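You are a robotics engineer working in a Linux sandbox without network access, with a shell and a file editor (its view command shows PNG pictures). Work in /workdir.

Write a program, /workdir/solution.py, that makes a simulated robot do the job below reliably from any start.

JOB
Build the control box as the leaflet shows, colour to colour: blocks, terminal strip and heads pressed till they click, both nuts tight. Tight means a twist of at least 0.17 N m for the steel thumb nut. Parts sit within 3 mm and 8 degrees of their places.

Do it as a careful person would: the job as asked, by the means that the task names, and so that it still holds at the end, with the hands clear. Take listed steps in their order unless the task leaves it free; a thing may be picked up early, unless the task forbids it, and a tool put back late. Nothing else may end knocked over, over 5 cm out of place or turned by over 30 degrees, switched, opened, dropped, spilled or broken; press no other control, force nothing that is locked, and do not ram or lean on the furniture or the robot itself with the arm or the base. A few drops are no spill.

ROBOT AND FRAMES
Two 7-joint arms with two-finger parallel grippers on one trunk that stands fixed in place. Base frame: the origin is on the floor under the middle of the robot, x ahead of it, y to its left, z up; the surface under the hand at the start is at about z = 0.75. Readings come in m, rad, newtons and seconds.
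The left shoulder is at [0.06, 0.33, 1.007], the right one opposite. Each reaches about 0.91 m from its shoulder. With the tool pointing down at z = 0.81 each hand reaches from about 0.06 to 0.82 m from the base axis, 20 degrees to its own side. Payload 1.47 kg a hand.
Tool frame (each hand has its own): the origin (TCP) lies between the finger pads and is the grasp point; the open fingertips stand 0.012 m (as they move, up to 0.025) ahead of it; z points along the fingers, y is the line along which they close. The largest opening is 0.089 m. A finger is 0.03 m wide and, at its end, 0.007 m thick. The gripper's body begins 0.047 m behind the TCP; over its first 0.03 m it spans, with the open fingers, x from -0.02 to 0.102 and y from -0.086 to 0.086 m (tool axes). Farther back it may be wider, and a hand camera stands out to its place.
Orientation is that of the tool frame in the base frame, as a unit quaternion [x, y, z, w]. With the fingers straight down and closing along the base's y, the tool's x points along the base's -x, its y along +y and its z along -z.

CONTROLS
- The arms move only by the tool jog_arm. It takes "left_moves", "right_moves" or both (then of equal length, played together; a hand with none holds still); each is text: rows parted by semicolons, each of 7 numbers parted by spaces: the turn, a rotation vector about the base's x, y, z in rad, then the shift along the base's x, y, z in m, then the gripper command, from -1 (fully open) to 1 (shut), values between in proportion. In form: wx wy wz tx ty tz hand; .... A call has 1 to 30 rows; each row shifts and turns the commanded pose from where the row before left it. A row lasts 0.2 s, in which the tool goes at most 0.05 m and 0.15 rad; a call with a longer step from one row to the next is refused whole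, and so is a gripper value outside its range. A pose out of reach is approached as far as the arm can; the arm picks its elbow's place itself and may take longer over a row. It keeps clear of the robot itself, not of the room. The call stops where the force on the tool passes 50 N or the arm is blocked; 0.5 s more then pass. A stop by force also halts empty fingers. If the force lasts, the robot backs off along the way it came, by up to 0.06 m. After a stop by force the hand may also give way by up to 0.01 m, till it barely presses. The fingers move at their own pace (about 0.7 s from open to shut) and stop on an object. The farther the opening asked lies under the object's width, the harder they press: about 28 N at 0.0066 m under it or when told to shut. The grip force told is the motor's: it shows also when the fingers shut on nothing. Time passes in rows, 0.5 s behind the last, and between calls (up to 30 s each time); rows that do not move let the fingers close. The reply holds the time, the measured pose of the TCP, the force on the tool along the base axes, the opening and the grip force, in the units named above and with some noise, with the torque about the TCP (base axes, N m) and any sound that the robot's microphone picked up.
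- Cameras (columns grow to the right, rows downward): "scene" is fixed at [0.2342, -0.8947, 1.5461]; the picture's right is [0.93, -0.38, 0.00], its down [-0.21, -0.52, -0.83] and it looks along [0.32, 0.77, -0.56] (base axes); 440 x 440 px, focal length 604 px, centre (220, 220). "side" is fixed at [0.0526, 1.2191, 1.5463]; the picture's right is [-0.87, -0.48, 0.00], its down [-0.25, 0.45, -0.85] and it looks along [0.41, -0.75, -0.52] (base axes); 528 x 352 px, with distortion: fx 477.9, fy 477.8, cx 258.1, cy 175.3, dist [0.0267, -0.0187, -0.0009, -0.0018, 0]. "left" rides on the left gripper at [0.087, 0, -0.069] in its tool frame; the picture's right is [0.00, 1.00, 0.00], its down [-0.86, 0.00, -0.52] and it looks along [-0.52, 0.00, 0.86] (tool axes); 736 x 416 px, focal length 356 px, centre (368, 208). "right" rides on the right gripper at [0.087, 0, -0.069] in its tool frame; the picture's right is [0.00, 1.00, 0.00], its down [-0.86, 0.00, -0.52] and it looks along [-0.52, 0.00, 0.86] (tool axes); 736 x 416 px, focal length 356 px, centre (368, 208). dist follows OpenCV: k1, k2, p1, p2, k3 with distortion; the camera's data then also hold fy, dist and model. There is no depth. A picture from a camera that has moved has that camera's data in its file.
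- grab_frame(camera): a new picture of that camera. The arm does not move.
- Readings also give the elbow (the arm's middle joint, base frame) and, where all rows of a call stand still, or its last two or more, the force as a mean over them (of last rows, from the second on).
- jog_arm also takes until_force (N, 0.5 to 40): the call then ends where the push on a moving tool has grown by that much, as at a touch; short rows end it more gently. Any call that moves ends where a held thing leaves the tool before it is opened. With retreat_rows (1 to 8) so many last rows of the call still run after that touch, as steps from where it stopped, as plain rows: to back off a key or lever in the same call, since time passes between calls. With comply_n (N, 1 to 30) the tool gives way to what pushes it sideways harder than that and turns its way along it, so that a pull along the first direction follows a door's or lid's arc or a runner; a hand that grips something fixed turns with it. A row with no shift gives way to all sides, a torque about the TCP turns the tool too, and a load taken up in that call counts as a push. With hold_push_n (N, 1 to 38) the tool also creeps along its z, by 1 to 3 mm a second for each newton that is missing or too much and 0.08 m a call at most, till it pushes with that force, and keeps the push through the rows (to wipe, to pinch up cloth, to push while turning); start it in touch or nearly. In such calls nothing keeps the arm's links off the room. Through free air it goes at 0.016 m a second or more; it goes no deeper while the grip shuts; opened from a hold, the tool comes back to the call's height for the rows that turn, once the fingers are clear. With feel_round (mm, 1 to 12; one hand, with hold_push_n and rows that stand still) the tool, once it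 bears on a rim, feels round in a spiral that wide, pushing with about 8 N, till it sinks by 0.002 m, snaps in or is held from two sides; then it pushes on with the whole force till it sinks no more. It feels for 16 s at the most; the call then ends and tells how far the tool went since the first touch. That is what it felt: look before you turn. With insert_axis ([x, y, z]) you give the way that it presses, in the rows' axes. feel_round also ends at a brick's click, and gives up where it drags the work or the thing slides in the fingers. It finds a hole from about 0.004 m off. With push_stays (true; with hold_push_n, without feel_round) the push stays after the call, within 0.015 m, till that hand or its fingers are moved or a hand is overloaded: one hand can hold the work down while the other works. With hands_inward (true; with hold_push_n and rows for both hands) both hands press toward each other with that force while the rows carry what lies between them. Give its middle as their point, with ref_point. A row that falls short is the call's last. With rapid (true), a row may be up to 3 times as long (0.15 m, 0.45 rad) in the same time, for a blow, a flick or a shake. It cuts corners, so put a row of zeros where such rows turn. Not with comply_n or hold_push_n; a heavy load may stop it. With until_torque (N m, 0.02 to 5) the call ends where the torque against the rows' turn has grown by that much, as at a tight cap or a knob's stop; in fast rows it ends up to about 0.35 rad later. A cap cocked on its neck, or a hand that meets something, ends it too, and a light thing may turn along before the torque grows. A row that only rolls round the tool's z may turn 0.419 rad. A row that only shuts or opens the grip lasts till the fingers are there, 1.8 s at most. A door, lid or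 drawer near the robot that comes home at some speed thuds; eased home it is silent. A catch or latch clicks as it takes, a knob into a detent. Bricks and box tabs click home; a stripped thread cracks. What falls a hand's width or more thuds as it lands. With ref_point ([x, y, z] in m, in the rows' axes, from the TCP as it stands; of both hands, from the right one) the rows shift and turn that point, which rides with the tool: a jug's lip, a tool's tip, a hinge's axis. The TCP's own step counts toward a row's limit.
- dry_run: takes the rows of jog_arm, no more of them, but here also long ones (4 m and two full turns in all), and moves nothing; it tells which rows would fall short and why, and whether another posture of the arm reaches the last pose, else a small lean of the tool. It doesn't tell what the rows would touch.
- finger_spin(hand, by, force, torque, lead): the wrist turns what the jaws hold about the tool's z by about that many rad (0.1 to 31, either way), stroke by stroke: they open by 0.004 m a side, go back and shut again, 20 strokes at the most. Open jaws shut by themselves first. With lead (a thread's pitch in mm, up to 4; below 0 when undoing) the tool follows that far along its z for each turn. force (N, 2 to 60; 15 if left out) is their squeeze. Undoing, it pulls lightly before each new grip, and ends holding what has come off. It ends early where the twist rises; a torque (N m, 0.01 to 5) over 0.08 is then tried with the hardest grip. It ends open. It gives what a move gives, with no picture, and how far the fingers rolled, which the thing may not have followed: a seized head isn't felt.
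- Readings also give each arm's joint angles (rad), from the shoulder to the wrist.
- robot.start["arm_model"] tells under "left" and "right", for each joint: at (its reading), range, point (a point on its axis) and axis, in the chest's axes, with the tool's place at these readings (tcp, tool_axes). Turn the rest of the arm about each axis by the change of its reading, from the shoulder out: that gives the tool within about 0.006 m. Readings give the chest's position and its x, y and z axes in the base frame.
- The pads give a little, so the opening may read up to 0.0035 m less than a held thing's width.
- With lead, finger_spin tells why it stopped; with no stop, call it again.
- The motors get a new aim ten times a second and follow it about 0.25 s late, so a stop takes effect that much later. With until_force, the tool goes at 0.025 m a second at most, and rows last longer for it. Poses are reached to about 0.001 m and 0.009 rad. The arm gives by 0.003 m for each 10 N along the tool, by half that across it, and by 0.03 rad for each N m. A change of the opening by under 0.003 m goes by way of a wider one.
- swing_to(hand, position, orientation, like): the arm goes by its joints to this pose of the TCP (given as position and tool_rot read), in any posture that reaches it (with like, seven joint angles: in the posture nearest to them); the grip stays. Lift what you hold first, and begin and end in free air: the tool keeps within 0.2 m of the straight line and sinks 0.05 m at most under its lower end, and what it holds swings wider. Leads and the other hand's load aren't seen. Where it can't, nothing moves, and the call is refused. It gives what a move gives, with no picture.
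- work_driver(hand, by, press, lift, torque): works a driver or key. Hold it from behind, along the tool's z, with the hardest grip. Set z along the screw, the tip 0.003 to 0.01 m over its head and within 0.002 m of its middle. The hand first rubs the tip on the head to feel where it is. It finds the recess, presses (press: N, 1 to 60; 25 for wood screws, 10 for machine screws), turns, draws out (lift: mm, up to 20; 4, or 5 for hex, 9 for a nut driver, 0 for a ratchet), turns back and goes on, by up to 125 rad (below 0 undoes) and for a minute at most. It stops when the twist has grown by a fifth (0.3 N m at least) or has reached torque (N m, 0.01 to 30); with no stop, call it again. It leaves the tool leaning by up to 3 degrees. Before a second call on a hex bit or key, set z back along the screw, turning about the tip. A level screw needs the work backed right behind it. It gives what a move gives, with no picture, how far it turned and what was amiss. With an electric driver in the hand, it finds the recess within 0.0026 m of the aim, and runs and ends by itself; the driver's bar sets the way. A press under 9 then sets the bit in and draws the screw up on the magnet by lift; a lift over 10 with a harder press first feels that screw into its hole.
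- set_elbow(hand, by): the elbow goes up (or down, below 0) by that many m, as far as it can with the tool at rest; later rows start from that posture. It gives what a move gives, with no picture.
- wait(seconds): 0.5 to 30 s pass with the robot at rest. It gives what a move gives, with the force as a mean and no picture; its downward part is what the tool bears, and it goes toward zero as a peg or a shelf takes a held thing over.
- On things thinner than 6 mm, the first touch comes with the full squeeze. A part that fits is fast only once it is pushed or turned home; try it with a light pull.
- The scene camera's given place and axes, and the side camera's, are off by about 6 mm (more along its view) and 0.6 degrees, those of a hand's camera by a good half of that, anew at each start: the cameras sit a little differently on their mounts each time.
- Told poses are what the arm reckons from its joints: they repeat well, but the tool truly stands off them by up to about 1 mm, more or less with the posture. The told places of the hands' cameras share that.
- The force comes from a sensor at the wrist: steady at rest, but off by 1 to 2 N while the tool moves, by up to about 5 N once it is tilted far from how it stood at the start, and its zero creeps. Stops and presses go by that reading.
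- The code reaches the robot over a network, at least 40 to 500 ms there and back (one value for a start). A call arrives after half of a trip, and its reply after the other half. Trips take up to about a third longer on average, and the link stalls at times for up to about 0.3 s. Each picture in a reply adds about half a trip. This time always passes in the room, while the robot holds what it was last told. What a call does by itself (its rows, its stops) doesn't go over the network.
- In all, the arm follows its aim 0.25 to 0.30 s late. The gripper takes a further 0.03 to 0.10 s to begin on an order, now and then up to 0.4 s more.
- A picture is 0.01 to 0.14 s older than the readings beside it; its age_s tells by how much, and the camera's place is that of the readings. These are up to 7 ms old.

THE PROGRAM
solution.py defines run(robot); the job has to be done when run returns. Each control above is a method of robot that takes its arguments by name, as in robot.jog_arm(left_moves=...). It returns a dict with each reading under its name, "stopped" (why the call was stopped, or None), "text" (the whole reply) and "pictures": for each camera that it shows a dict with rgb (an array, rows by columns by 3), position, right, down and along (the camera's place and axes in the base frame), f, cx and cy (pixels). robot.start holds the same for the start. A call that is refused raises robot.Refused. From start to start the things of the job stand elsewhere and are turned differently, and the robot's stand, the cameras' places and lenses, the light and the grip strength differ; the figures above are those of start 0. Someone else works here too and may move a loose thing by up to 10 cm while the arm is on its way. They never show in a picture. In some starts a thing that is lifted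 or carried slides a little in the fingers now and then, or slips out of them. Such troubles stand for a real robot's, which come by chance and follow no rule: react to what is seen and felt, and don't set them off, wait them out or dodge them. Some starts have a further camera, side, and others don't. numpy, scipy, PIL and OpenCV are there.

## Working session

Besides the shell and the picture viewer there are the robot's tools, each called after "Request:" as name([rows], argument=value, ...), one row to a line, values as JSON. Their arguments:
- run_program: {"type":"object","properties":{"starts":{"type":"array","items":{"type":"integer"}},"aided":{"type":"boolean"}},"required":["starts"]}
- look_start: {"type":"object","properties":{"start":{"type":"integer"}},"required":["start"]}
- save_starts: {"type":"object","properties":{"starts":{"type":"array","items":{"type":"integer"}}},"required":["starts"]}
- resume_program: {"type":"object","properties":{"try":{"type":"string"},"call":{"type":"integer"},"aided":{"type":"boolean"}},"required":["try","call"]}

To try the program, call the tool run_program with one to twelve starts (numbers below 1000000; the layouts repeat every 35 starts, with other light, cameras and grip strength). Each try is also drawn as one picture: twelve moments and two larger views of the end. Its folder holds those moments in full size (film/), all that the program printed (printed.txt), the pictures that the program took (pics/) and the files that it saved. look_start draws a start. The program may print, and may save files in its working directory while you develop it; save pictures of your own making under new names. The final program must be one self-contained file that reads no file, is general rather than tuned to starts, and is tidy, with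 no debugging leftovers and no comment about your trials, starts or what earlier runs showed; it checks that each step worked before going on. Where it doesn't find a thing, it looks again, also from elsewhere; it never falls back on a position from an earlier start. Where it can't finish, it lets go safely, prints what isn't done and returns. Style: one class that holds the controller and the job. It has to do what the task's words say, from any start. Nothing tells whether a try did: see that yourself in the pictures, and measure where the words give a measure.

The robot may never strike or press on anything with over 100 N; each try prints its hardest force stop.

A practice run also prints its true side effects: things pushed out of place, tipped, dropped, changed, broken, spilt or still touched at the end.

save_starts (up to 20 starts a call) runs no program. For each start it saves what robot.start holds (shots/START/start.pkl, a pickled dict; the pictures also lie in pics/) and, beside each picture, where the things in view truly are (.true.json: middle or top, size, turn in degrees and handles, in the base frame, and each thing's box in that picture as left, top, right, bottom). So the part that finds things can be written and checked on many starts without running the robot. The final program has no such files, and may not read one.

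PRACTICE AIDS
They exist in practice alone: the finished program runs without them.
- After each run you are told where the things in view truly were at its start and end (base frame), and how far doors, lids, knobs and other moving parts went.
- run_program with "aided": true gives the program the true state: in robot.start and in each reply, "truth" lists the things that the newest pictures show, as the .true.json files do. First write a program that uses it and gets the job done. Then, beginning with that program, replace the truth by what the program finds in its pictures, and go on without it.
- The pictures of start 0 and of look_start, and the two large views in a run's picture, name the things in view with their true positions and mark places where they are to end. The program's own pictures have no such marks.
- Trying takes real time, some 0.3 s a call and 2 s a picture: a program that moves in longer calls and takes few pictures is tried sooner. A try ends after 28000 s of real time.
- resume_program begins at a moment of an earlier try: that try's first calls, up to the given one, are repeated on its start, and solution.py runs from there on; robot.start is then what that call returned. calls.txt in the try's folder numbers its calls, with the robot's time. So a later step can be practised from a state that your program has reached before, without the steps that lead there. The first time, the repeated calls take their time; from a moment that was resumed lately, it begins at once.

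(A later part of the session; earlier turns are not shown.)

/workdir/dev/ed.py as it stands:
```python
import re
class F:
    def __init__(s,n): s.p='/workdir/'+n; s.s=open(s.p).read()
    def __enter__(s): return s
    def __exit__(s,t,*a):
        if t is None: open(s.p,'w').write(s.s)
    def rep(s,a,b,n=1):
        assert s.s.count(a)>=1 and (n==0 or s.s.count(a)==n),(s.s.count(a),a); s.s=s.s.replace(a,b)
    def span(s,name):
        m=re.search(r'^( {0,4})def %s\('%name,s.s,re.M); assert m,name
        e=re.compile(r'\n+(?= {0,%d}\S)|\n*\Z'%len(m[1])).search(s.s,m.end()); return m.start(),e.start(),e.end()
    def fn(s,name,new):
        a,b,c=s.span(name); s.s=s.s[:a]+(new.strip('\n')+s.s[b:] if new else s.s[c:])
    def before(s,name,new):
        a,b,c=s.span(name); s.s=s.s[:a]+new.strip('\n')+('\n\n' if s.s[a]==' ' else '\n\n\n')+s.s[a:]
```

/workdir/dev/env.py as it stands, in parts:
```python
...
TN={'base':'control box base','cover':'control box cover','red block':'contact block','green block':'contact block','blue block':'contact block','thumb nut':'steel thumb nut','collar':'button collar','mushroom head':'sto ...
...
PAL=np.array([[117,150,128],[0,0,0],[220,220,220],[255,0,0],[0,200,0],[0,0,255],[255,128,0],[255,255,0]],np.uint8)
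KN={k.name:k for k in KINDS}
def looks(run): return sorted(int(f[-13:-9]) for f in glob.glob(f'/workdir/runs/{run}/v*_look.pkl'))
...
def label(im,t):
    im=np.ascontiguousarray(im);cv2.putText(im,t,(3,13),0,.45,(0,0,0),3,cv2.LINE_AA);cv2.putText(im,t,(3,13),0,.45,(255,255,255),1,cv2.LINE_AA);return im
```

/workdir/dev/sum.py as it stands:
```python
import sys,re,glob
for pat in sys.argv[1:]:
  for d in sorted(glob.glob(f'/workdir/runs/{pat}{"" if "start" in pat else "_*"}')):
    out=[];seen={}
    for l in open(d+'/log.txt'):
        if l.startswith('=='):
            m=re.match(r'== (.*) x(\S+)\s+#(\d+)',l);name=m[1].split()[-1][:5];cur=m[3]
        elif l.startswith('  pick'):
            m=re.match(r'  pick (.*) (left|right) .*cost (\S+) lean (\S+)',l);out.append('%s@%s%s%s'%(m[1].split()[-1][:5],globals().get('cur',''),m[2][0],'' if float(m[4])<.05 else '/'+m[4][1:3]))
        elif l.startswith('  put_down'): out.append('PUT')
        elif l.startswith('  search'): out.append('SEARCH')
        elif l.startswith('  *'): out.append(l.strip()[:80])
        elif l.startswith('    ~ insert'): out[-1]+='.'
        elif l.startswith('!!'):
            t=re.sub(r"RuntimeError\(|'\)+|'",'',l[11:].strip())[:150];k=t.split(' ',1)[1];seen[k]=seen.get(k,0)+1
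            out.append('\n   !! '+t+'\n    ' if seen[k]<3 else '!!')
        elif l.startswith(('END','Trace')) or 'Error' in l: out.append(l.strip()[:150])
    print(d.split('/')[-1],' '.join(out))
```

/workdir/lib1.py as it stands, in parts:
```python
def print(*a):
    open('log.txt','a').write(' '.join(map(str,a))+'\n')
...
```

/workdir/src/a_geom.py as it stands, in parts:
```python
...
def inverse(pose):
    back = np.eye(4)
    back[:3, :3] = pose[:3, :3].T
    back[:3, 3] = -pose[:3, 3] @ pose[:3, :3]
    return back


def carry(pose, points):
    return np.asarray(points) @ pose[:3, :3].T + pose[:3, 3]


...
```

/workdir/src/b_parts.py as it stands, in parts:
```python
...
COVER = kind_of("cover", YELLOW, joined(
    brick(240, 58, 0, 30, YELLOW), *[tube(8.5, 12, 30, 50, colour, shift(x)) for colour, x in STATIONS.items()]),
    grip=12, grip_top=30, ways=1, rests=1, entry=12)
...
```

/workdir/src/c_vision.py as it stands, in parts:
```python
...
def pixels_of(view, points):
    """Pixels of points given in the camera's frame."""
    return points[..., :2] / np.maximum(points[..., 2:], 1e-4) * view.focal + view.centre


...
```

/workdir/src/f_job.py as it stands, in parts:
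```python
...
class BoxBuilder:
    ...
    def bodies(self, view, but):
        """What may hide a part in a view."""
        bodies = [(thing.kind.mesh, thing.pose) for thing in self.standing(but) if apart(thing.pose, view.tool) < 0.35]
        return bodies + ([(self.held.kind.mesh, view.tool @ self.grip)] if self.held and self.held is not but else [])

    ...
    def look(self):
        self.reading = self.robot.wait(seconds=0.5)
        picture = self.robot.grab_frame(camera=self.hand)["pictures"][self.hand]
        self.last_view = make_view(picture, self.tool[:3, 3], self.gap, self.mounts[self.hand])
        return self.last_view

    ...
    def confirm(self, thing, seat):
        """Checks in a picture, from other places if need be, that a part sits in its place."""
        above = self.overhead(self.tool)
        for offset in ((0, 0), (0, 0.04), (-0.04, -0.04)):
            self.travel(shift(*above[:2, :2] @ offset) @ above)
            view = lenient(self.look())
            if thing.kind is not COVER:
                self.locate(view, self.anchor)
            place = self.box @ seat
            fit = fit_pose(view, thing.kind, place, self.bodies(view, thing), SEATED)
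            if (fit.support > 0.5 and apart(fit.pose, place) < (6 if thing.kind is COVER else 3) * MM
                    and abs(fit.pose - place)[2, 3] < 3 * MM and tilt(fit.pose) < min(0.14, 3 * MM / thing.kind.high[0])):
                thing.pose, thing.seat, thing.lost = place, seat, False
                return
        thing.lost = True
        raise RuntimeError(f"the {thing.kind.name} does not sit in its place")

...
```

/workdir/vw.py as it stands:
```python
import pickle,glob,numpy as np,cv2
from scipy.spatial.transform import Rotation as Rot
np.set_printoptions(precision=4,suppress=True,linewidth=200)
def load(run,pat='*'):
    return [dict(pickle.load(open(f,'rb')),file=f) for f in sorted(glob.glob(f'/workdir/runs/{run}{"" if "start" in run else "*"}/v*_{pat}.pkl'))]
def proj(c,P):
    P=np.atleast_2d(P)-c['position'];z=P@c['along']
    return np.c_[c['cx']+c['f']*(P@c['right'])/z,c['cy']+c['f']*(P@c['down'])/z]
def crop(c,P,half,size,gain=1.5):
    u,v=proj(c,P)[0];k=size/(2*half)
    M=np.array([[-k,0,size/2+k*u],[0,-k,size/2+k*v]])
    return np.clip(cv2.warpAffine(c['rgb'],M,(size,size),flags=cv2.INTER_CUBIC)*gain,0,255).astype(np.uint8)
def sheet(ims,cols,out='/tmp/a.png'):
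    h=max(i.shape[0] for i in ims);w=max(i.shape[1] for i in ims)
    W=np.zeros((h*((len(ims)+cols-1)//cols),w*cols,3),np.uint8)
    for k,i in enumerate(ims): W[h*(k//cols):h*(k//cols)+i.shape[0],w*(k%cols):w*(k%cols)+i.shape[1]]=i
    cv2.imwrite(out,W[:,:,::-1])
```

Request:
run_program(starts=[38,42,45,55], aided=true)

```text
start 38: the program ran to its end; ended at 1955 s after 871 calls; force stops 0; side effects: box cover on the floor; picture: runs/022_start38/film.png
truly, at the start (base frame, m): control box base middle [0.412, -0.157, 0.781], turned -99.0 degrees; cable gland middle [0.519, 0.143, 0.758], turned 2.0 degrees; control box cover middle [0.673, 0.242, 0.775], turned 87.0 degrees; button collar middle [0.519, -0.26, 0.755], turned -165.0 degrees; plunger middle [0.6, -0.104, 0.77], turned 169.0 degrees; button collar middle [0.508, -0.141, 0.755], turned 25.0 degrees; plunger middle [0.42, 0.029, 0.77], turned -8.0 degrees; button collar middle [0.646, -0.353, 0.755], turned -16.0 degrees; pilot lamp middle [0.603, 0.01, 0.77], turned -160.0 degrees; contact block middle [0.509, -0.076, 0.768], turned -91.0 degrees; contact block middle [0.418, 0.357, 0.768], turned -90.0 degrees; contact block middle [0.49, 0.259, 0.768], turned 87.0 degrees; terminal strip middle [0.441, 0.266, 0.766], turned -50.0 degrees; steel thumb nut middle [0.558, 0.057, 0.757], turned 106.0 degrees; steel thumb nut middle [0.645, -0.197, 0.757], turned -7.0 degrees; stop mushroom middle [0.67, -0.067, 0.767], turned -17.0 degrees
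truly, at the end (base frame, m): control box base middle [0.412, -0.157, 0.781], turned -99.0 degrees; cable gland middle [0.385, -0.24, 0.766], turned -106.0 degrees; control box cover middle [0.336, -0.076, 0.029], turned -61.0 degrees; button collar middle [0.519, -0.26, 0.755], turned -165.0 degrees; plunger middle [0.6, -0.104, 0.77], turned 169.0 degrees; button collar middle [0.508, -0.141, 0.755], turned 25.0 degrees; plunger middle [0.42, 0.029, 0.77], turned -8.0 degrees; button collar middle [0.646, -0.353, 0.755], turned -16.0 degrees; pilot lamp middle [0.603, 0.01, 0.77], turned -160.0 degrees; contact block middle [0.42, -0.105, 0.776], turned -99.0 degrees; contact block middle [0.412, -0.157, 0.776], turned -99.0 degrees; contact block middle [0.404, -0.208, 0.776], turned -99.0 degrees; terminal strip middle [0.408, -0.182, 0.774], turned -98.0 degrees; steel thumb nut middle [0.558, 0.057, 0.757], turned 106.0 degrees; steel thumb nut middle [0.645, -0.197, 0.757], turned -7.0 degrees; stop mushroom middle [0.67, -0.067, 0.767], turned -17.0 degrees
Stopped, as the cover is nowhere to be seen. Not done: cover, thumb nut, thumb nut, collar, collar, collar, plunger, plunger, pilot lamp, mushroom head, start head, lamp lens.

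start 42: the program ran to its end; ended at 4281 s after 1784 calls; force stops 0; side effects: box plunger0 on the floor; box head green on the floor; picture: runs/022_start42/film.png
truly, at the start (base frame, m): control box base middle [0.4, 0.148, 0.781], turned -98.0 degrees; cable gland middle [0.457, 0.374, 0.758], turned -96.0 degrees; control box cover middle [0.73, 0.337, 0.775], turned -98.0 degrees; button collar middle [0.511, 0.26, 0.755], turned -53.0 degrees; plunger middle [0.447, -0.071, 0.77], turned -133.0 degrees; button collar middle [0.615, 0.118, 0.755], turned 128.0 degrees; plunger middle [0.57, 0.279, 0.77], turned 26.0 degrees; button collar middle [0.46, -0.197, 0.755], turned 164.0 degrees; pilot lamp middle [0.646, 0.037, 0.77], turned -30.0 degrees; contact block middle [0.536, 0.094, 0.768], turned 164.0 degrees; contact block middle [0.533, 0.183, 0.768], turned -107.0 degrees; contact block middle [0.515, 0.358, 0.768], turned 152.0 degrees; terminal strip middle [0.605, 0.488, 0.766], turned 80.0 degrees; steel thumb nut middle [0.484, 0.005, 0.757], turned 19.0 degrees; steel thumb nut middle [0.649, -0.086, 0.757], turned 108.0 degrees; stop mushroom middle [0.559, -0.159, 0.767], turned 150.0 degrees
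truly, at the end (base frame, m): control box base middle [0.397, 0.149, 0.781], turned -97.0 degrees; cable gland middle [0.382, 0.021, 0.765], turned -97.0 degrees; control box cover middle [0.397, 0.149, 0.799], turned -97.0 degrees; button collar middle [0.403, 0.2, 0.809], turned -106.0 degrees; plunger middle [0.181, -0.248, 0.007], turned 82.0 degrees; button collar middle [0.364, -0.095, 0.755], turned -69.0 degrees; plunger middle [0.403, 0.2, 0.814], turned 6.0 degrees; button collar middle [0.397, 0.148, 0.809], turned 157.0 degrees; pilot lamp middle [0.65, 0.007, 0.757], turned 8.0 degrees; contact block middle [0.403, 0.201, 0.776], turned -97.0 degrees; contact block middle [0.397, 0.149, 0.776], turned -96.0 degrees; contact block middle [0.391, 0.098, 0.776], turned 83.0 degrees; terminal strip middle [0.394, 0.123, 0.774], turned -97.0 degrees; steel thumb nut middle [0.491, 0.063, 0.757], turned -75.0 degrees; steel thumb nut middle [0.408, 0.246, 0.811], turned 110.0 degrees; stop mushroom middle [0.403, 0.2, 0.832], turned -172.0 degrees
The control box is built.

start 45: the program ran to its end; ended at 6433 s after 2271 calls; force stops 0; side effects: none; picture: runs/022_start45/film.png
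truly, at the start (base frame, m): control box base middle [0.626, 0.138, 0.781], turned -86.0 degrees; cable gland middle [0.527, 0.389, 0.758], turned 121.0 degrees; control box cover middle [0.786, 0.455, 0.775], turned 165.0 degrees; button collar middle [0.451, -0.105, 0.755], turned 46.0 degrees; plunger middle [0.765, 0.162, 0.77], turned -81.0 degrees; button collar middle [0.706, 0.133, 0.755], turned -122.0 degrees; plunger middle [0.558, 0.079, 0.77], turned -31.0 degrees; button collar middle [0.703, -0.071, 0.755], turned -42.0 degrees; pilot lamp middle [0.529, 0.184, 0.77], turned -57.0 degrees; contact block middle [0.5, 0.135, 0.768], turned 159.0 degrees; contact block middle [0.518, 0.27, 0.768], turned -3.0 degrees; contact block middle [0.501, 0.322, 0.768], turned 115.0 degrees; terminal strip middle [0.699, 0.339, 0.766], turned -58.0 degrees; steel thumb nut middle [0.475, 0.002, 0.757], turned -9.0 degrees; steel thumb nut middle [0.551, 0.012, 0.757], turned 177.0 degrees; stop mushroom middle [0.624, -0.044, 0.767], turned 114.0 degrees
truly, at the end (base frame, m): control box base middle [0.627, 0.137, 0.781], turned -86.0 degrees; cable gland middle [0.636, 0.009, 0.765], turned -86.0 degrees; control box cover middle [0.628, 0.137, 0.799], turned -86.0 degrees; button collar middle [0.584, 0.03, 0.755], turned -121.0 degrees; plunger middle [0.624, 0.189, 0.814], turned -77.0 degrees; button collar middle [0.51, 0.132, 0.755], turned -158.0 degrees; plunger middle [0.558, 0.066, 0.757], turned -114.0 degrees; button collar middle [0.492, 0.049, 0.755], turned 139.0 degrees; pilot lamp middle [0.515, 0.187, 0.757], turned -61.0 degrees; contact block middle [0.623, 0.189, 0.776], turned 94.0 degrees; contact block middle [0.627, 0.137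, 0.776], turned 94.0 degrees; contact block middle [0.631, 0.086, 0.776], turned -86.0 degrees; terminal strip middle [0.629, 0.112, 0.774], turned -86.0 degrees; steel thumb nut middle [0.524, -0.114, 0.757], turned 131.0 degrees; steel thumb nut middle [0.62, 0.234, 0.811], turned 118.0 degrees; stop mushroom middle [0.602, -0.009, 0.767], turned 80.0 degrees
The control box is built.

start 55: the program ran to its end; ended at 1836 s after 732 calls; force stops 0; side effects: box head blue is still touched; picture: runs/022_start55/film.png
truly, at the start (base frame, m): control box base middle [0.519, -0.03, 0.781], turned -89.0 degrees; cable gland middle [0.345, 0.268, 0.758], turned 57.0 degrees; control box cover middle [0.453, 0.267, 0.775], turned 85.0 degrees; button collar middle [0.596, -0.227, 0.755], turned -145.0 degrees; plunger middle [0.48, -0.222, 0.77], turned -107.0 degrees; button collar middle [0.694, -0.435, 0.755], turned -32.0 degrees; plunger middle [0.602, -0.057, 0.77], turned 42.0 degrees; button collar middle [0.619, -0.11, 0.755], turned -90.0 degrees; pilot lamp middle [0.41, -0.203, 0.77], turned 131.0 degrees; contact block middle [0.696, 0.218, 0.768], turned 176.0 degrees; contact block middle [0.371, 0.201, 0.768], turned -110.0 degrees; contact block middle [0.338, -0.111, 0.768], turned 69.0 degrees; terminal strip middle [0.34, 0.032, 0.766], turned 71.0 degrees; steel thumb nut middle [0.564, -0.307, 0.757], turned -154.0 degrees; steel thumb nut middle [0.666, -0.294, 0.757], turned -178.0 degrees; stop mushroom middle [0.406, -0.089, 0.767], turned 124.0 degrees
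truly, at the end (base frame, m): control box base middle [0.52, -0.03, 0.781], turned -91.0 degrees; cable gland middle [0.518, -0.159, 0.765], turned -91.0 degrees; control box cover middle [0.344, -0.023, 0.775], turned -86.0 degrees; button collar middle [0.596, -0.227, 0.755], turned -145.0 degrees; plunger middle [0.48, -0.222, 0.77], turned -107.0 degrees; button collar middle [0.694, -0.435, 0.755], turned -32.0 degrees; plunger middle [0.602, -0.057, 0.77], turned 42.0 degrees; button collar middle [0.619, -0.11, 0.755], turned -90.0 degrees; pilot lamp middle [0.41, -0.203, 0.77], turned 131.0 degrees; contact block middle [0.521, 0.022, 0.776], turned -91.0 degrees; contact block middle [0.52, -0.03, 0.776], turned -91.0 degrees; contact block middle [0.52, -0.082, 0.776], turned 89.0 degrees; terminal strip middle [0.52, -0.056, 0.774], turned 89.0 degrees; steel thumb nut middle [0.564, -0.307, 0.757], turned -154.0 degrees; steel thumb nut middle [0.666, -0.294, 0.757], turned -178.0 degrees; stop mushroom middle [0.293, -0.096, 0.767], turned 119.0 degrees
Stopped, as the fingers did not close on the cover as expected. Not done: cover, thumb nut, thumb nut, collar, collar, collar, plunger, plunger, pilot lamp, mushroom head, start head, lamp lens.
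```

```bash
cd /workdir; python dev/sum.py 022 2>&1 | cut -c1-3500
```

```text
022_start38 block@56r block@60r * grip block [-0.2 -0.1  1.5] t1 ERR [-0.4 -0.   1. ] tilt 1 * INJECT red block 
   !! #73 in insert the red block slipped out of the fingers
     SEARCH * exam  block 0.62 t128 ERR [-0.1 -1.7 -2.1] tilt 169 block@73r/.6 SEARCH * exam  block 0.88 t169 ERR [-0.2  0.5 -1.1] tilt 169 block@116r/.0 PUT * grip block [-1.   0.6 -0. ] t89 ERR [-0.1  0.8  1.6] tilt 89 SEARCH * exam  block 0.77 t88 ERR [-0.3 -0.2 -1.9] tilt 90 block@130l PUT * grip block [ 0.8 -0.1  1.1] t94 ERR [ 1.7 -0.1 -1.8] tilt 92 SEARCH * exam  block 0.83 t90 ERR [ 0.5  0.3 -1.8] tilt 90 block@166l/.5 PUT block@197l. block@221l * INJECT green block 
   !! #231 in insert the green block slipped out of the fingers
     SEARCH * exam  block 0.83 t91 ERR [ 0.2  0.8 -1.7] tilt 90 block@231l/.5 PUT block@264l. block@288l * INJECT blue block 
   !! #298 in insert the blue block slipped out of the fingers
     SEARCH * exam  block 0.83 t90 ERR [ 0.   0.9 -1.6] tilt 90 block@298r/.0 PUT block@333r. gland@355r * INJECT cable gland 
   !! #365 in insert the cable gland slipped out of the fingers
     SEARCH * exam  gland 0.43 t37 ERR [-16.6 -13.9  55.8] tilt 0 * exam  gland 0.32 t62 ERR [-49.  -36.9  60.5] tilt 0 * exam  gland 0.37 t45 ERR [-88.9  71.2  36.6] tilt 0 * exam  gland 0.24 t60 ERR [-151.4  701.9   -9.9] tilt 0 * exam  gland 0.22 t33 ERR [-54.2 258.5  99. ] tilt 0 * exam  gland 0.14 t174 ERR [ -97.6 -337.    -4.6] tilt 0 * exam  gland 0.28 t104 ERR [519.3 302.4  20.9] tilt 0 * exam  gland 0.47 t48 ERR [500.1  52.5  81.7] tilt 0 * exam  gland 0.29 t29 ERR [507.9  68.7   7.3] tilt 0 * exam  gland 0.23 t87 ERR [-60.4 219.6  94.4] tilt 0 * exam  gland 0.32 t63 ERR [475.  290.   39.4] tilt 0 
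   !! #671 in search LookupError(the cable gland is nowhere to be seen
     
   !! #0 GAVE UP on cable gland
     strip@671l. cover@695l * INJECT cover 
   !! #707 in insert the cover slipped out of the fingers
     SEARCH 
   !! #869 in search LookupError(the cover is nowhere to be seen
     END t 1955.3 cpu 407.039357878
022_start42 block@56r * INJECT red block 
   !! #66 in insert the red block slipped out of the fingers
     SEARCH * exam  block 0.89 t0 ERR [-0.4 -0.5 -0.4] tilt 0 block@66r. block@110l * INJECT green block 
   !! #123 in insert the green block slipped out of the fingers
     SEARCH * exam  block 0.84 t179 ERR [-0.5 -0.7 -1.6] tilt 0 block@123l/.0 SEARCH * exam  block 0.85 t180 ERR [-0.4 -0.5 -1.8] tilt 0 block@167l/.0 SEARCH * exam  block 0.86 t179 ERR [-0.6 -0.6 -1.3] tilt 0 block@190l/.0 SEARCH * exam  block 0.85 t180 ERR [-0.3 -0.7 -1.5] tilt 0 block@225l/.0 SEARCH * exam  block 0.86 t180 ERR [-0.4 -0.6 -1.3] tilt 0 block@260l/.0 SEARCH * exam  block 0.90 t1 ERR [-0.5 -0.4  0.7] tilt 0 block@287l block@299l. gland@321l * INJECT cable gland 
   !! #331 in insert the cable gland slipped out of the fingers
     SEARCH * exam  gland 0.78 t2 ERR [-0.1 -0.3 -0.9] tilt 0 gland@331l. strip@369l * INJECT terminal strip 
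   !! #379 in insert the terminal strip slipped out of the fingers
     SEARCH * exam  strip 0.86 t1 ERR [0.1 0.  0.2] tilt 0 strip@379l. cover@418l. nut@440l * INJECT thumb nut 
   !! #450 in insert the thumb nut slipped out of the fingers
     SEARCH * exam mb nut 0.64 t177 ERR [ 0.3 -0.8 -1.1] tilt 180 nut@450r. nut@494r/.5 SEARCH * exam mb nut 0.64 t121 ERR [ 2.5 -0.2  1.4] tilt 180 nut@514r/.2 
   !! #520 in pick the fingers met something on the way to the thumb nut
     nut@520r/.4 nut@524r/.2 
   !! #530 in pick the fingers met something on the way to the thumb nut
     nut@530r/.2 PUT SEARCH * exam mb nut 0.73 t179 ERR [-0.2  0.1  0.9] tilt 180 nut@547l/.0 PUT * grip b nut [-1.9  0.   0.7] t93 ERR [-2.   0.1  0.5] tilt 91 SEARCH * exam mb nut 0.73 t87 ERR [-0.3 -0.6 -0.8] tilt 90 nut@581l/.0 PUT nut@613l SEARCH * exam mb nut 0.62 t36 ERR [ 0.5 -1.5  4.4] tilt 0 nut@634l/.6 PUT nut@648l PUT * grip b nut [ 2.8  0.  -4.2] t1 ERR [-0.3  0.4  0.7] tilt 0 nut@662l * INJECT thumb nut 
   !! #672 in insert the thumb nut slipped out of the fingers
     SEARCH * exam mb nut 0.64 t87 ERR [ 1.7 -0.9  0.7] tilt 180 nut@672l PUT * grip b nut [-2.5  0.2 -1.1] t91 ERR [-4.1  0.5 -1.3] tilt 177 SEARCH * exam mb nut 0.68 t53 ERR [-1.4 -0.5 -1.1] tilt 180 nut@703l/.9 !! nut@727l/.9 !! nut@735l/.9 !! nut@741l/.9 !! nut@747l/.9 !! nut@753l/.9 !! nut@759l/.9 !! nut@765l/.9 !! 
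   !! #771 in persist the fingers met something on the way to the thumb nut
     
   !! #0 GAVE UP on thumb nut
     colla@771l * INJECT collar 
   !! #781 in insert the collar slipped out of the fingers
     SEARCH * exam collar 0.80 t0 ERR [-0.4 -0.7 -1.7] tilt 0 colla@781l. colla@822l * INJECT collar 
   !! #832 in insert the collar slipped out of the fingers
     SEARCH * exam collar 0.82 t1 ERR [-0.2 -0.6 -1.3] tilt 0 colla@832l. colla@873l * INJECT collar !! SEARCH * exam collar 0.84 t0 ERR [-0.1  0.3 -1.1] tilt 0 colla@883l SEARCH 
   !! #946 in search LookupError(the base is nowhere to be seen
     
   !! #0 GAVE UP on collar
     plung@947l * INJECT plunger 
   !! #957 in insert the plunger slipped out of the fingers
     SEARCH * exam lunger 0.87 t90 ERR [-0.4  0.2 -0.6] tilt 90 plung@957l. plung@999l/.0 PUT * grip unger [-2.1  0.1  0.2] t10 ERR [ 1.1  0.4 -0.6] tilt 180 * grip unger [ 3.1 -0.1 -0.1] t4 ERR [ 3.  -0.3 -0.1] tilt 171 plung@1016l * INJECT plunger 
   !! #1026 in insert the plunger slipped out of the fingers
     SEARCH * exam lunger 0.88 t91 plung@1026l/.9 
   !! #1051 in pick the fingers met something on the way to the plunger
     plung@1051l PUT SEARCH * exam lunger 0.91 t90 plung@1065r/.9 PUT plung@1101r SEARCH 
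   !! #1147 in search LookupError(the base is nowhere to be seen
     
   !! #0 GAVE UP on plunger
     lamp@1148r * INJECT pilot lamp 
   !! #1158 in insert the pilot lamp slipped out of the fingers
     SEARCH * exam t lamp 0.61 t143 
   !! #1174 in fit_part no hand can get at the part
     
   !! #1174 in fit_part no hand can get at the part
     !! !! !! !! !! !! !! !! !! !! !! !! !! !! !! !! !! 
   !! #1174 in persist no hand can get at the part
     
   !! #0 GAVE UP on pilot lamp
     head@1174r. head@1199r * INJECT start head 
   !! #1209 in insert the start head slipped out of the fingers
     SEARCH * exam t head 0.78 t179 head@1209r/.0 PUT SEARCH * exam t head 0.86 t89 head@1240l/.0 PUT head@1277l PUT * grip  head [ 1.4  0.  -3.2] t0 head@1291l SEARCH !! 
   !! #0 GAVE UP on start head
     lens@1338l * INJECT lamp lens 
   !! #1348 in insert the lamp lens slipped out of the fingers
     SEARCH * exam p lens 0.77 t81 lens@1348l/.0 PUT lens@1378l SEARCH * exam p lens 0.71 t177 lens@1399l/.0 PUT SEARCH * exam p lens 0.65 t113 lens@1416l/.2 SEARCH * exam p lens 0.66 t113 lens@1454l/.2 PUT * grip  lens [-1.8 -0.  -7. ] t66 SEARCH * exam p lens 0.81 t90 lens@1468r/.5 SEARCH * exam p lens 0.77 t92 lens@1509r/.5 SEARCH * exam p lens 0.77 t91 lens@1530r/.5 SEARCH * exam p lens 0.77 t91 lens@1551r/.5 SEARCH * exam p lens 0.75 t92 lens@1572r/.5 SEARCH * exam p lens 0.76 t92 lens@1593r/.5 SEARCH * exam p lens 0.76 t91 lens@1614r/.5 SEARCH * exam p lens 0.78 t91 lens@1635r/.5 SEARCH * exam p lens 0.78 t92 lens@1656r/.5 SEARCH * exam p lens 0.77 t91 lens@1677r/.5 SEARCH * exam p lens 0.77 t91 lens@1698r/.5 SEARCH * exam p lens 0.76 t92 lens@1719r/.5 SEARCH * exam p lens 0.75 t91 lens@1740r/.5 SEARCH * exam p lens 0.78 t91 lens@1761r/.5 SEARCH * exam p lens 0.78 t91 
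   !! #1782 in persist the lamp lens slipped out of the fingers
     
   !! #0 GAVE UP on lamp lens
     END t 4280.9 cpu 1450.456110149
022_start45 block@56l * INJECT red block 
   !! #68 in insert the red block slipped out of the fingers
     SEARCH * exam  block 0.81 t90 ERR [-0.2  0.5 -0.6] tilt 90 block@68l block@89r PUT SEARCH * exam  block 0.83 t90 ERR [ 0.2  0.3 -0.2] tilt 90 block@106l/.9 PUT block@141l. block@164l * INJECT green block 
   !! #174 in insert the green block slipped out of the fingers
     SEARCH * exam  block 0.85 t1 ERR [-0.1  0.1 -0.3] tilt 0 block@174l block@196l. block@218l * INJECT blue block 
   !! #228 in insert the blue block slipped out of the fingers
     SEARCH * exam  block 0.83 t90 ERR [ 0.3  0.4 -0.3] tilt 90 block@228l/.5 PUT block@260l. gland@284l * INJECT cable gland 
   !! #295 in insert the cable gland slipped out of the fingers
     SEARCH * exam  gland 0.82 t1 ERR [-0.6  0.5 -0.7] tilt 0 gland@295l. strip@334l * INJECT terminal strip 
   !! #344 in insert the terminal strip slipped out of the fingers
     SEARCH * exam  strip 0.87 t0 ERR [-0.5  0.3  0.3] tilt 0 strip@344l. cover@383l/.2 * grip cover [ 0.  -0.  -4.8] t0 ERR [ 0.2 -0.  -0.6] tilt 0. nut@405l * INJECT thumb nut 
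   !! #415 in insert the thumb nut slipped out of the fingers
     SEARCH * exam mb nut 0.61 t36 ERR [0.7 0.4 4.6] tilt 0 nut@415l. nut@461r/.6 PUT * grip b nut [ 9.8  0.  -2. ] t38 ERR [ 1.3  0.1 -0.8] tilt 36 nut@477r * INJECT thumb nut 
   !! #489 in insert the thumb nut slipped out of the fingers
     SEARCH * exam mb nut 0.62 t115 ERR [ 2.4 -1.   1.2] tilt 180 head@489r PUT nut@520r/.2 nut@524r PUT * grip b nut [ 1.4  0.  -4.5] t70 ERR [-1.9 -0.6 -2. ] tilt 155 SEARCH * exam mb nut 0.76 t179 ERR [0.2 0.3 0.4] tilt 180 nut@538r/.0 PUT * grip b nut [-4.4  0.   1. ] t91 ERR [-4.6 -0.2  1.6] tilt 90 SEARCH * exam mb nut 0.62 t149 ERR [-1.1  0.5  4.1] tilt 180 nut@568r/.9 PUT * grip b nut [ 4.5 -0.  -3.2] t86 ERR [ 0.2  0.  -1.7] tilt 121 SEARCH * exam mb nut 0.67 t143 ERR [-1.   2.4  1.9] tilt 180 nut@599r/.9 
   !! #623 in pick the fingers met something on the way to the thumb nut
     nut@623r/.9 
   !! #629 in pick the fingers met something on the way to the thumb nut
     nut@629r/.9 !! nut@635r/.9 nut@639r/.9 !! nut@645r/.9 !! nut@651r/.7 !! nut@657r/.7 !! nut@663r/.7 PUT * grip b nut [ 2.7 -0.1 -2.4] t85 ERR [ 1.   0.3 -2.3] tilt 129 SEARCH * exam mb nut 0.74 t118 ERR [ 1.8 -1.3  1.1] tilt 180 nut@677r/.4 !! nut@700r/.4 !! nut@706r/.4 !! nut@712r/.4 !! 
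   !! #718 in persist the fingers met something on the way to the thumb nut
     
   !! #0 GAVE UP on thumb nut
     colla@718l * INJECT collar 
   !! #730 in insert the collar slipped out of the fingers
     SEARCH * exam collar 0.77 t1 ERR [ 0.  -0.2 -0.7] tilt 180 colla@730l. * grip ollar [1.8 0.  3. ] t29 ERR [-0.2 -0.1  0.7] tilt 47. 
   !! #769 in insert there is no way to let go of the collar as it is held
     PUT * grip ollar [ 1.8 -0.2 -0.7] t18 ERR [ 0.3 -0.1 -0.6] tilt 18 colla@775l SEARCH 
   !! #821 in search LookupError(the base is nowhere to be seen
     
   !! #0 GAVE UP on collar
     colla@822r/.2 * INJECT collar 
   !! #835 in insert the collar slipped out of the fingers
     SEARCH * exam collar 0.92 t42 ERR [-0.2  0.7 -0.9] tilt 138 colla@835r/.4 SEARCH * exam collar 0.49 t32 ERR [ 1.4 16.1 29.1] tilt 0 * exam collar 0.00 * exam collar 0.34 t21 ERR [ 5.4  8.3 36.3] tilt 0 * exam collar 0.47 t31 ERR [ 0.9 16.1 30.7] tilt 0 * exam collar 0.27 t144 ERR [-135.7   15.6  157.9] tilt 0 * exam collar 0.00 * exam collar 0.00 * exam collar 0.33 t99 ERR [ 24.6 -34.   65.3] tilt 0 * exam collar 0.00 * exam collar 0.00 * exam collar 0.00 * exam collar 0.00 * exam collar 0.00 * exam collar 0.60 t85 ERR [ 74.7  88.8 -10.1] tilt 0 
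   !! #1111 in fit_part no hand can get at the part
     
   !! #1111 in fit_part no hand can get at the part
     !! !! !! !! !! !! !! !! !! !! !! !! !! !! !! !! 
   !! #1111 in persist no hand can get at the part
     
   !! #0 GAVE UP on collar
     colla@1111l/.2 PUT colla@1125l SEARCH * exam collar 0.20 t128 ERR [17.9  3.8 44.9] tilt 180 * exam collar 0.20 t78 ERR [ 26.8 -40.4  59.8] tilt 0 * exam collar 0.18 t84 ERR [-37.2  -4.8  94. ] tilt 180 * exam collar 0.11 t119 ERR [-29.2  46.1  96.8] tilt 180 * exam collar 0.39 t151 ERR [10.7 15.3 26.1] tilt 0 * exam collar 0.50 t122 ERR [ 8.6 16.8 24.3] tilt 0 * exam collar 0.00 * exam collar 0.00 * exam collar 0.00 * exam collar 0.00 * exam collar 0.00 * exam collar 0.63 t64 ERR [18.3 56.1  6.2] tilt 0 !! !! !! !! !! !! !! !! !! !! !! !! !! !! !! !! !! !! 
   !! #1376 in persist no hand can get at the part
     !! plung@1376l * INJECT plunger 
   !! #1386 in insert the plunger slipped out of the fingers
     SEARCH * exam lunger 0.89 t90 ERR [-0.3  0.4 -0.3] tilt 90 plung@1386l/.2. plung@1430l PUT SEARCH * exam lunger 0.91 t89 ERR [-0.4  0.1 -0.4] tilt 90 plung@1444l/.0 PUT * grip unger [-2.2 -0.3  0.9] t8 ERR [ 1.  -0.2  0.3] tilt 179 plung@1477l * INJECT plunger 
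   !! #1487 in insert the plunger slipped out of the fingers
     SEARCH * exam lunger 0.90 t90 ERR [-0.  -0.2 -0.4] tilt 90 plung@1487l/.0 PUT plung@1517l PUT * grip unger [ 3.1 -0.6 -7.2] t1 plung@1531l SEARCH 
   !! #1577 in search LookupError(the base is nowhere to be seen
     
   !! #0 GAVE UP on plunger
     lamp@1578l * INJECT pilot lamp 
   !! #1588 in insert the pilot lamp slipped out of the fingers
     SEARCH * exam t lamp 0.60 t168 lamp@1588l/.2 
   !! #1610 in pick the fingers met something on the way to the pilot lamp
     lamp@1610l/.2 
   !! #1616 in pick the fingers met something on the way to the pilot lamp
     lamp@1616r/.2 SEARCH * exam t lamp 0.62 t145 ERR [  12.2 -288.5   -3.1] tilt 90 lamp@1641r/.2 !! lamp@1648r/.2 !! lamp@1654r/.2 lamp@1658r/.6 !! lamp@1665r/.6 !! lamp@1671r/.6 !! lamp@1677r/.6 lamp@1681r/.6 !! lamp@1687r/.4 lamp@1691r/.6 !! lamp@1697r/.6 !! lamp@1703r/.6 !! lamp@1709r/.5 SEARCH * exam t lamp 0.64 t147 lamp@1731r/.4 lamp@1735r/.6 lamp@1739r/.6 !! 
   !! #1745 in persist the fingers met something on the way to the pilot lamp
     
   !! #0 GAVE UP on pilot lamp
     head@1745l * INJECT mushroom head 
   !! #1758 in insert the mushroom head slipped out of the fingers
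     SEARCH * exam m head 0.90 t179 ERR [ 0.   0.8 -0.5] tilt 180 head@1758r/.0 
   !! #1785 in pick the fingers met something on the way to the mushroom head
     head@1785r/.0 
   !! #1793 in pick the fingers met something on the way to the mushroom head
     head@1793r/.0 !! head@1799r/.0 !! head@1805r/.0 !! head@1811r/.0 !! head@1817r/.0 !! head@1823r/.0 !! head@1829r/.0 !! head@1835r/.0 !! head@1841r/.0 !! head@1847r/.0 !! head@1853r/.0 !! head@1859r/.0 !! head@1865r/.0 !! head@1871r/.0 !! head@1877r/.0 !! head@1883r/.0 !! head@1889r/.0 !! 
   !! #1895 in persist the fingers met something on the way to the mushroom head
     
   !! #0 GAVE UP on mushroom head
     head@1895l/.2 SEARCH !! 
   !! #0 GAVE UP on start head
     lens@1946r * INJECT lamp lens 
   !! #1958 in insert the lamp lens slipped out of the fingers
     SEARCH * exam p lens 0.62 t124 lens@1958r/.5 SEARCH * exam p lens 0.82 t91 lens@1996r/.5 PUT * grip  lens [ 0.6 -0.   2.8] t1 lens@2013r SEARCH * exam p lens 0.78 t172 lens@2037r/.0 
   !! #2044 in pick the fingers met something on the way to the lamp lens
     lens@2044r/.0 
   !! #2052 in pick the fingers met something on the way to the lamp lens
     lens@2052r/.0 !! lens@2058r/.0 !! lens@2064r/.0 !! lens@2070r/.0 PUT * grip  lens [-1.  -0.   3.4] t102 SEARCH * exam p lens 0.81 t90 lens@2087l/.0 PUT lens@2121l SEARCH * exam p lens 0.69 t174 lens@2144r/.0 PUT * grip  lens [ 1.6 -0.   2. ] t101 SEARCH * exam p lens 0.81 t90 lens@2165l/.0 PUT lens@2202l PUT * grip  lens [-1.  -0.  -6.5] t4 lens@2216l lens@2222l * grip  lens [-1.  -0.1  1.7] t0 SEARCH !! 
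   !! #0 GAVE UP on lamp lens
     END t 6432.8 cpu 1930.615989831
022_start55 block@56l/.2 * INJECT red block 
   !! #68 in insert the red block slipped out of the fingers
     SEARCH * exam  block 0.81 t89 ERR [ 0.   0.4 -0.8] tilt 90 block@68l/.9 PUT block@99l. block@121l * INJECT green block 
   !! #131 in insert the green block slipped out of the fingers
     SEARCH * exam  block 0.83 t1 ERR [ 0.6  0.6 -0.3] tilt 0 block@131l. block@172l * INJECT blue block 
   !! #185 in insert the blue block slipped out of the fingers
     SEARCH * exam  block 0.90 t1 ERR [-0.5 -0.1  0.4] tilt 0 block@185l gland@214l * INJECT cable gland 
   !! #224 in insert the cable gland slipped out of the fingers
     SEARCH * exam  gland 0.20 t36 ERR [-137.5 -112.1  122.3] tilt 180 * exam  gland 0.77 t177 ERR [-0.1  0.4 -1.6] tilt 180 lens@224l PUT * grip  lens [-1.   0.1  1.5] t0 gland@269l PUT * grip gland [0.6 0.1 1.1] t176 ERR [ 0.8  0.4 -0.2] tilt 177 SEARCH * exam  gland 0.75 t1 ERR [ 0.7  0.6 -1.7] tilt 180 gland@283l * grip gland [ 0.6  0.2 -2.3] t6 ERR [ 2.2 -0.4 -2.5] tilt 179 * grip gland [-0.7 -0.   2.3] t2 ERR [1.5 0.1 0.2] tilt 174. strip@325l * INJECT terminal strip 
   !! #335 in insert the terminal strip slipped out of the fingers
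     SEARCH * exam  strip 0.83 t0 ERR [ 0.6  0.5 -0.1] tilt 0 strip@335l. cover@373l * INJECT cover 
   !! #387 in insert the cover slipped out of the fingers
     SEARCH * exam cover 0.88 t130 ERR [ 0.3  0.5 -0.1] tilt 130 cover@387l/.5 
   !! #412 in pick the fingers did not close on the cover as expected
     cover@412r SEARCH * exam cover 0.87 t129 ERR [ 1.2  1.7 -2.8] tilt 130 cover@436l 
   !! #446 in pick the fingers did not close on the cover as expected
     cover@446r !! cover@456l SEARCH * exam cover 0.90 t130 ERR [ 0.7  0.7 -0.7] tilt 130 cover@480r !! cover@490l SEARCH * exam cover 0.87 t129 ERR [ 0.5 -0.  -0.6] tilt 130 cover@513r !! cover@524l SEARCH * exam cover 0.88 t130 ERR [-0.1  0.1 -0.6] tilt 130 cover@549r !! cover@560l SEARCH * exam cover 0.86 t129 ERR [ 0.2  0.6 -0.5] tilt 130 cover@585r !! cover@596l SEARCH * exam cover 0.88 t129 ERR [ 0.4  0.4 -0.6] tilt 130 cover@621r !! cover@632l SEARCH * exam cover 0.88 t129 ERR [ 0.1  0.  -0.9] tilt 130 cover@657r !! cover@668l SEARCH * exam cover 0.88 t129 ERR [-0.2 -0.3 -0.5] tilt 130 cover@693r !! cover@704l SEARCH * exam cover 0.88 t129 ERR [ 0.8 -0.1 -0.6] tilt 130 
   !! #729 in persist the fingers did not close on the cover as expected
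     END t 1836.2 cpu 513.43182689
```

```bash
cd /workdir && export OMP_NUM_THREADS=1 OPENBLAS_NUM_THREADS=1; python - <<'E'
exec(open('/workdir/dev/ed.py').read())
with F('src/f_job.py') as f:
    f.rep('''                thing.pose, thing.seat, thing.lost = place, seat, False
''','''                thing.pose, thing.seat, thing.lost = place, seat, False
                if thing.kind is COVER:
                    self.anchor = thing
''')
E
cat > dev/x.py <<'E'
exec(open('/workdir/dev/env.py').read())
def cases(pat='022_*'):
    for f in sorted(glob.glob(f'/workdir/runs/{pat}/x*.pkl')):
        name,line=pickle.load(open(f,'rb'));yield f.split('/')[-2],int(f[-8:-4]),name,line
def scene(run,n):
    name,line=pickle.load(open(f'/workdir/runs/{run}/x{n:04d}.pkl','rb'));S=[];T=[]
    for k in [k for k in looks(run) if k<=n][-3:]:
        b,view,v=look(run,k);S.append((view,b.bodies(view,None)));T+=[t for t in v['truth'] or [] if t['name']==TN.get(name,name)]
    d=lambda t:np.linalg.norm(line-t['centre'],axis=1).min()
    t=min(T,key=d) if T else None
    return S,KN[name],line,t if t and d(t)<.02 else None
def crop(view,p,size=200,half=.035,pal=False):
    q=carry(inverse(view.pose),p);u,v=pixels_of(view,q);k=size/(2*half*view.focal/q[2]);M=np.array([[-k,0,size/2+k*u],[0,-k,size/2+k*v]])
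    if pal: return cv2.warpAffine(PAL[view.classes],M,(size,size),flags=cv2.INTER_NEAREST)
    return (255*np.clip(cv2.warpAffine(view.image,M,(size,size),flags=cv2.INTER_CUBIC)/255,0,1)**.8).astype(np.uint8)
def grid(ims,w):
    ims=ims+[np.zeros_like(ims[0])]*(-len(ims)%w);cv2.imwrite('/tmp/a.png',np.vstack([np.hstack(ims[i:i+w]) for i in range(0,len(ims),w)])[...,::-1])
E
python - <<'E'
exec(open('/workdir/dev/x.py').read())
o={}
for run,n,name,line in cases(): o.setdefault((run[-2:],name.split()[-1]),[]).append(n)
print(o)
E
```

```text
{('38', 'block'): [92, 116, 150, 183, 250, 315], ('38', 'gland'): [382, 399, 420, 435, 464, 478, 561, 595, 610, 631, 667], ('42', 'block'): [85, 144, 167, 190, 225, 260, 287], ('42', 'gland'): [348], ('42', 'strip'): [396], ('42', 'nut'): [466, 514, 566, 600, 634, 689, 720], ('42', 'collar'): [798, 849, 900], ('42', 'plunger'): [974, 1043, 1082], ('42', 'lamp'): [1174], ('42', 'head'): [1226, 1259], ('42', 'lens'): [1365, 1399, 1433, 1454, 1485, 1509, 1530, 1551, 1572, 1593, 1614, 1635, 1656, 1677, 1698, 1719, 1740, 1761, 1782], ('45', 'block'): [85, 123, 191, 245], ('45', 'gland'): [312], ('45', 'strip'): [361], ('45', 'nut'): [432, 506, 555, 585, 617, 694], ('45', 'collar'): [746, 851, 872, 887, 904, 921, 934, 952, 969, 983, 1004, 1024, 1049, 1066, 1094, 1111, 1146, 1159, 1176, 1189, 1210, 1241, 1268, 1285, 1319, 1332, 1363, 1376], ('45', 'plunger'): [1403, 1461, 1504], ('45', 'lamp'): [1604, 1641, 1731], ('45', 'head'): [1775], ('45', 'lens'): [1975, 1996, 2037, 2104, 2144, 2184], ('55', 'block'): [85, 148, 202], ('55', 'gland'): [242, 255, 300], ('55', 'strip'): [352], ('55', 'cover'): [404, 436, 480, 513, 549, 585, 621, 657, 693, 729]}
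```

```bash
cd /workdir && export OMP_NUM_THREADS=1 OPENBLAS_NUM_THREADS=1 && python - <<'E'
exec(open('/workdir/dev/x.py').read())
ims=[]
for s,n in [(42,144),(55,300),(42,514),(42,634),(45,694),(42,600),(42,1174),(45,1604),(42,1433),(42,1509),(45,1975),(45,2037),(38,382),(45,872)]:
    S,kind,line,t=scene(f'022_start{s}',n)
    p=np.array(t['centre']) if t else line[1]
    for i,(view,o) in enumerate(S): ims.append(label(crop(view,p,220,.03 if t else .04),f'{s}/{n} {kind.name[-5:]} t{t and t["tilt"]}' if i==0 else ''))
grid(ims,6)
E
```

```text
(no output)
```

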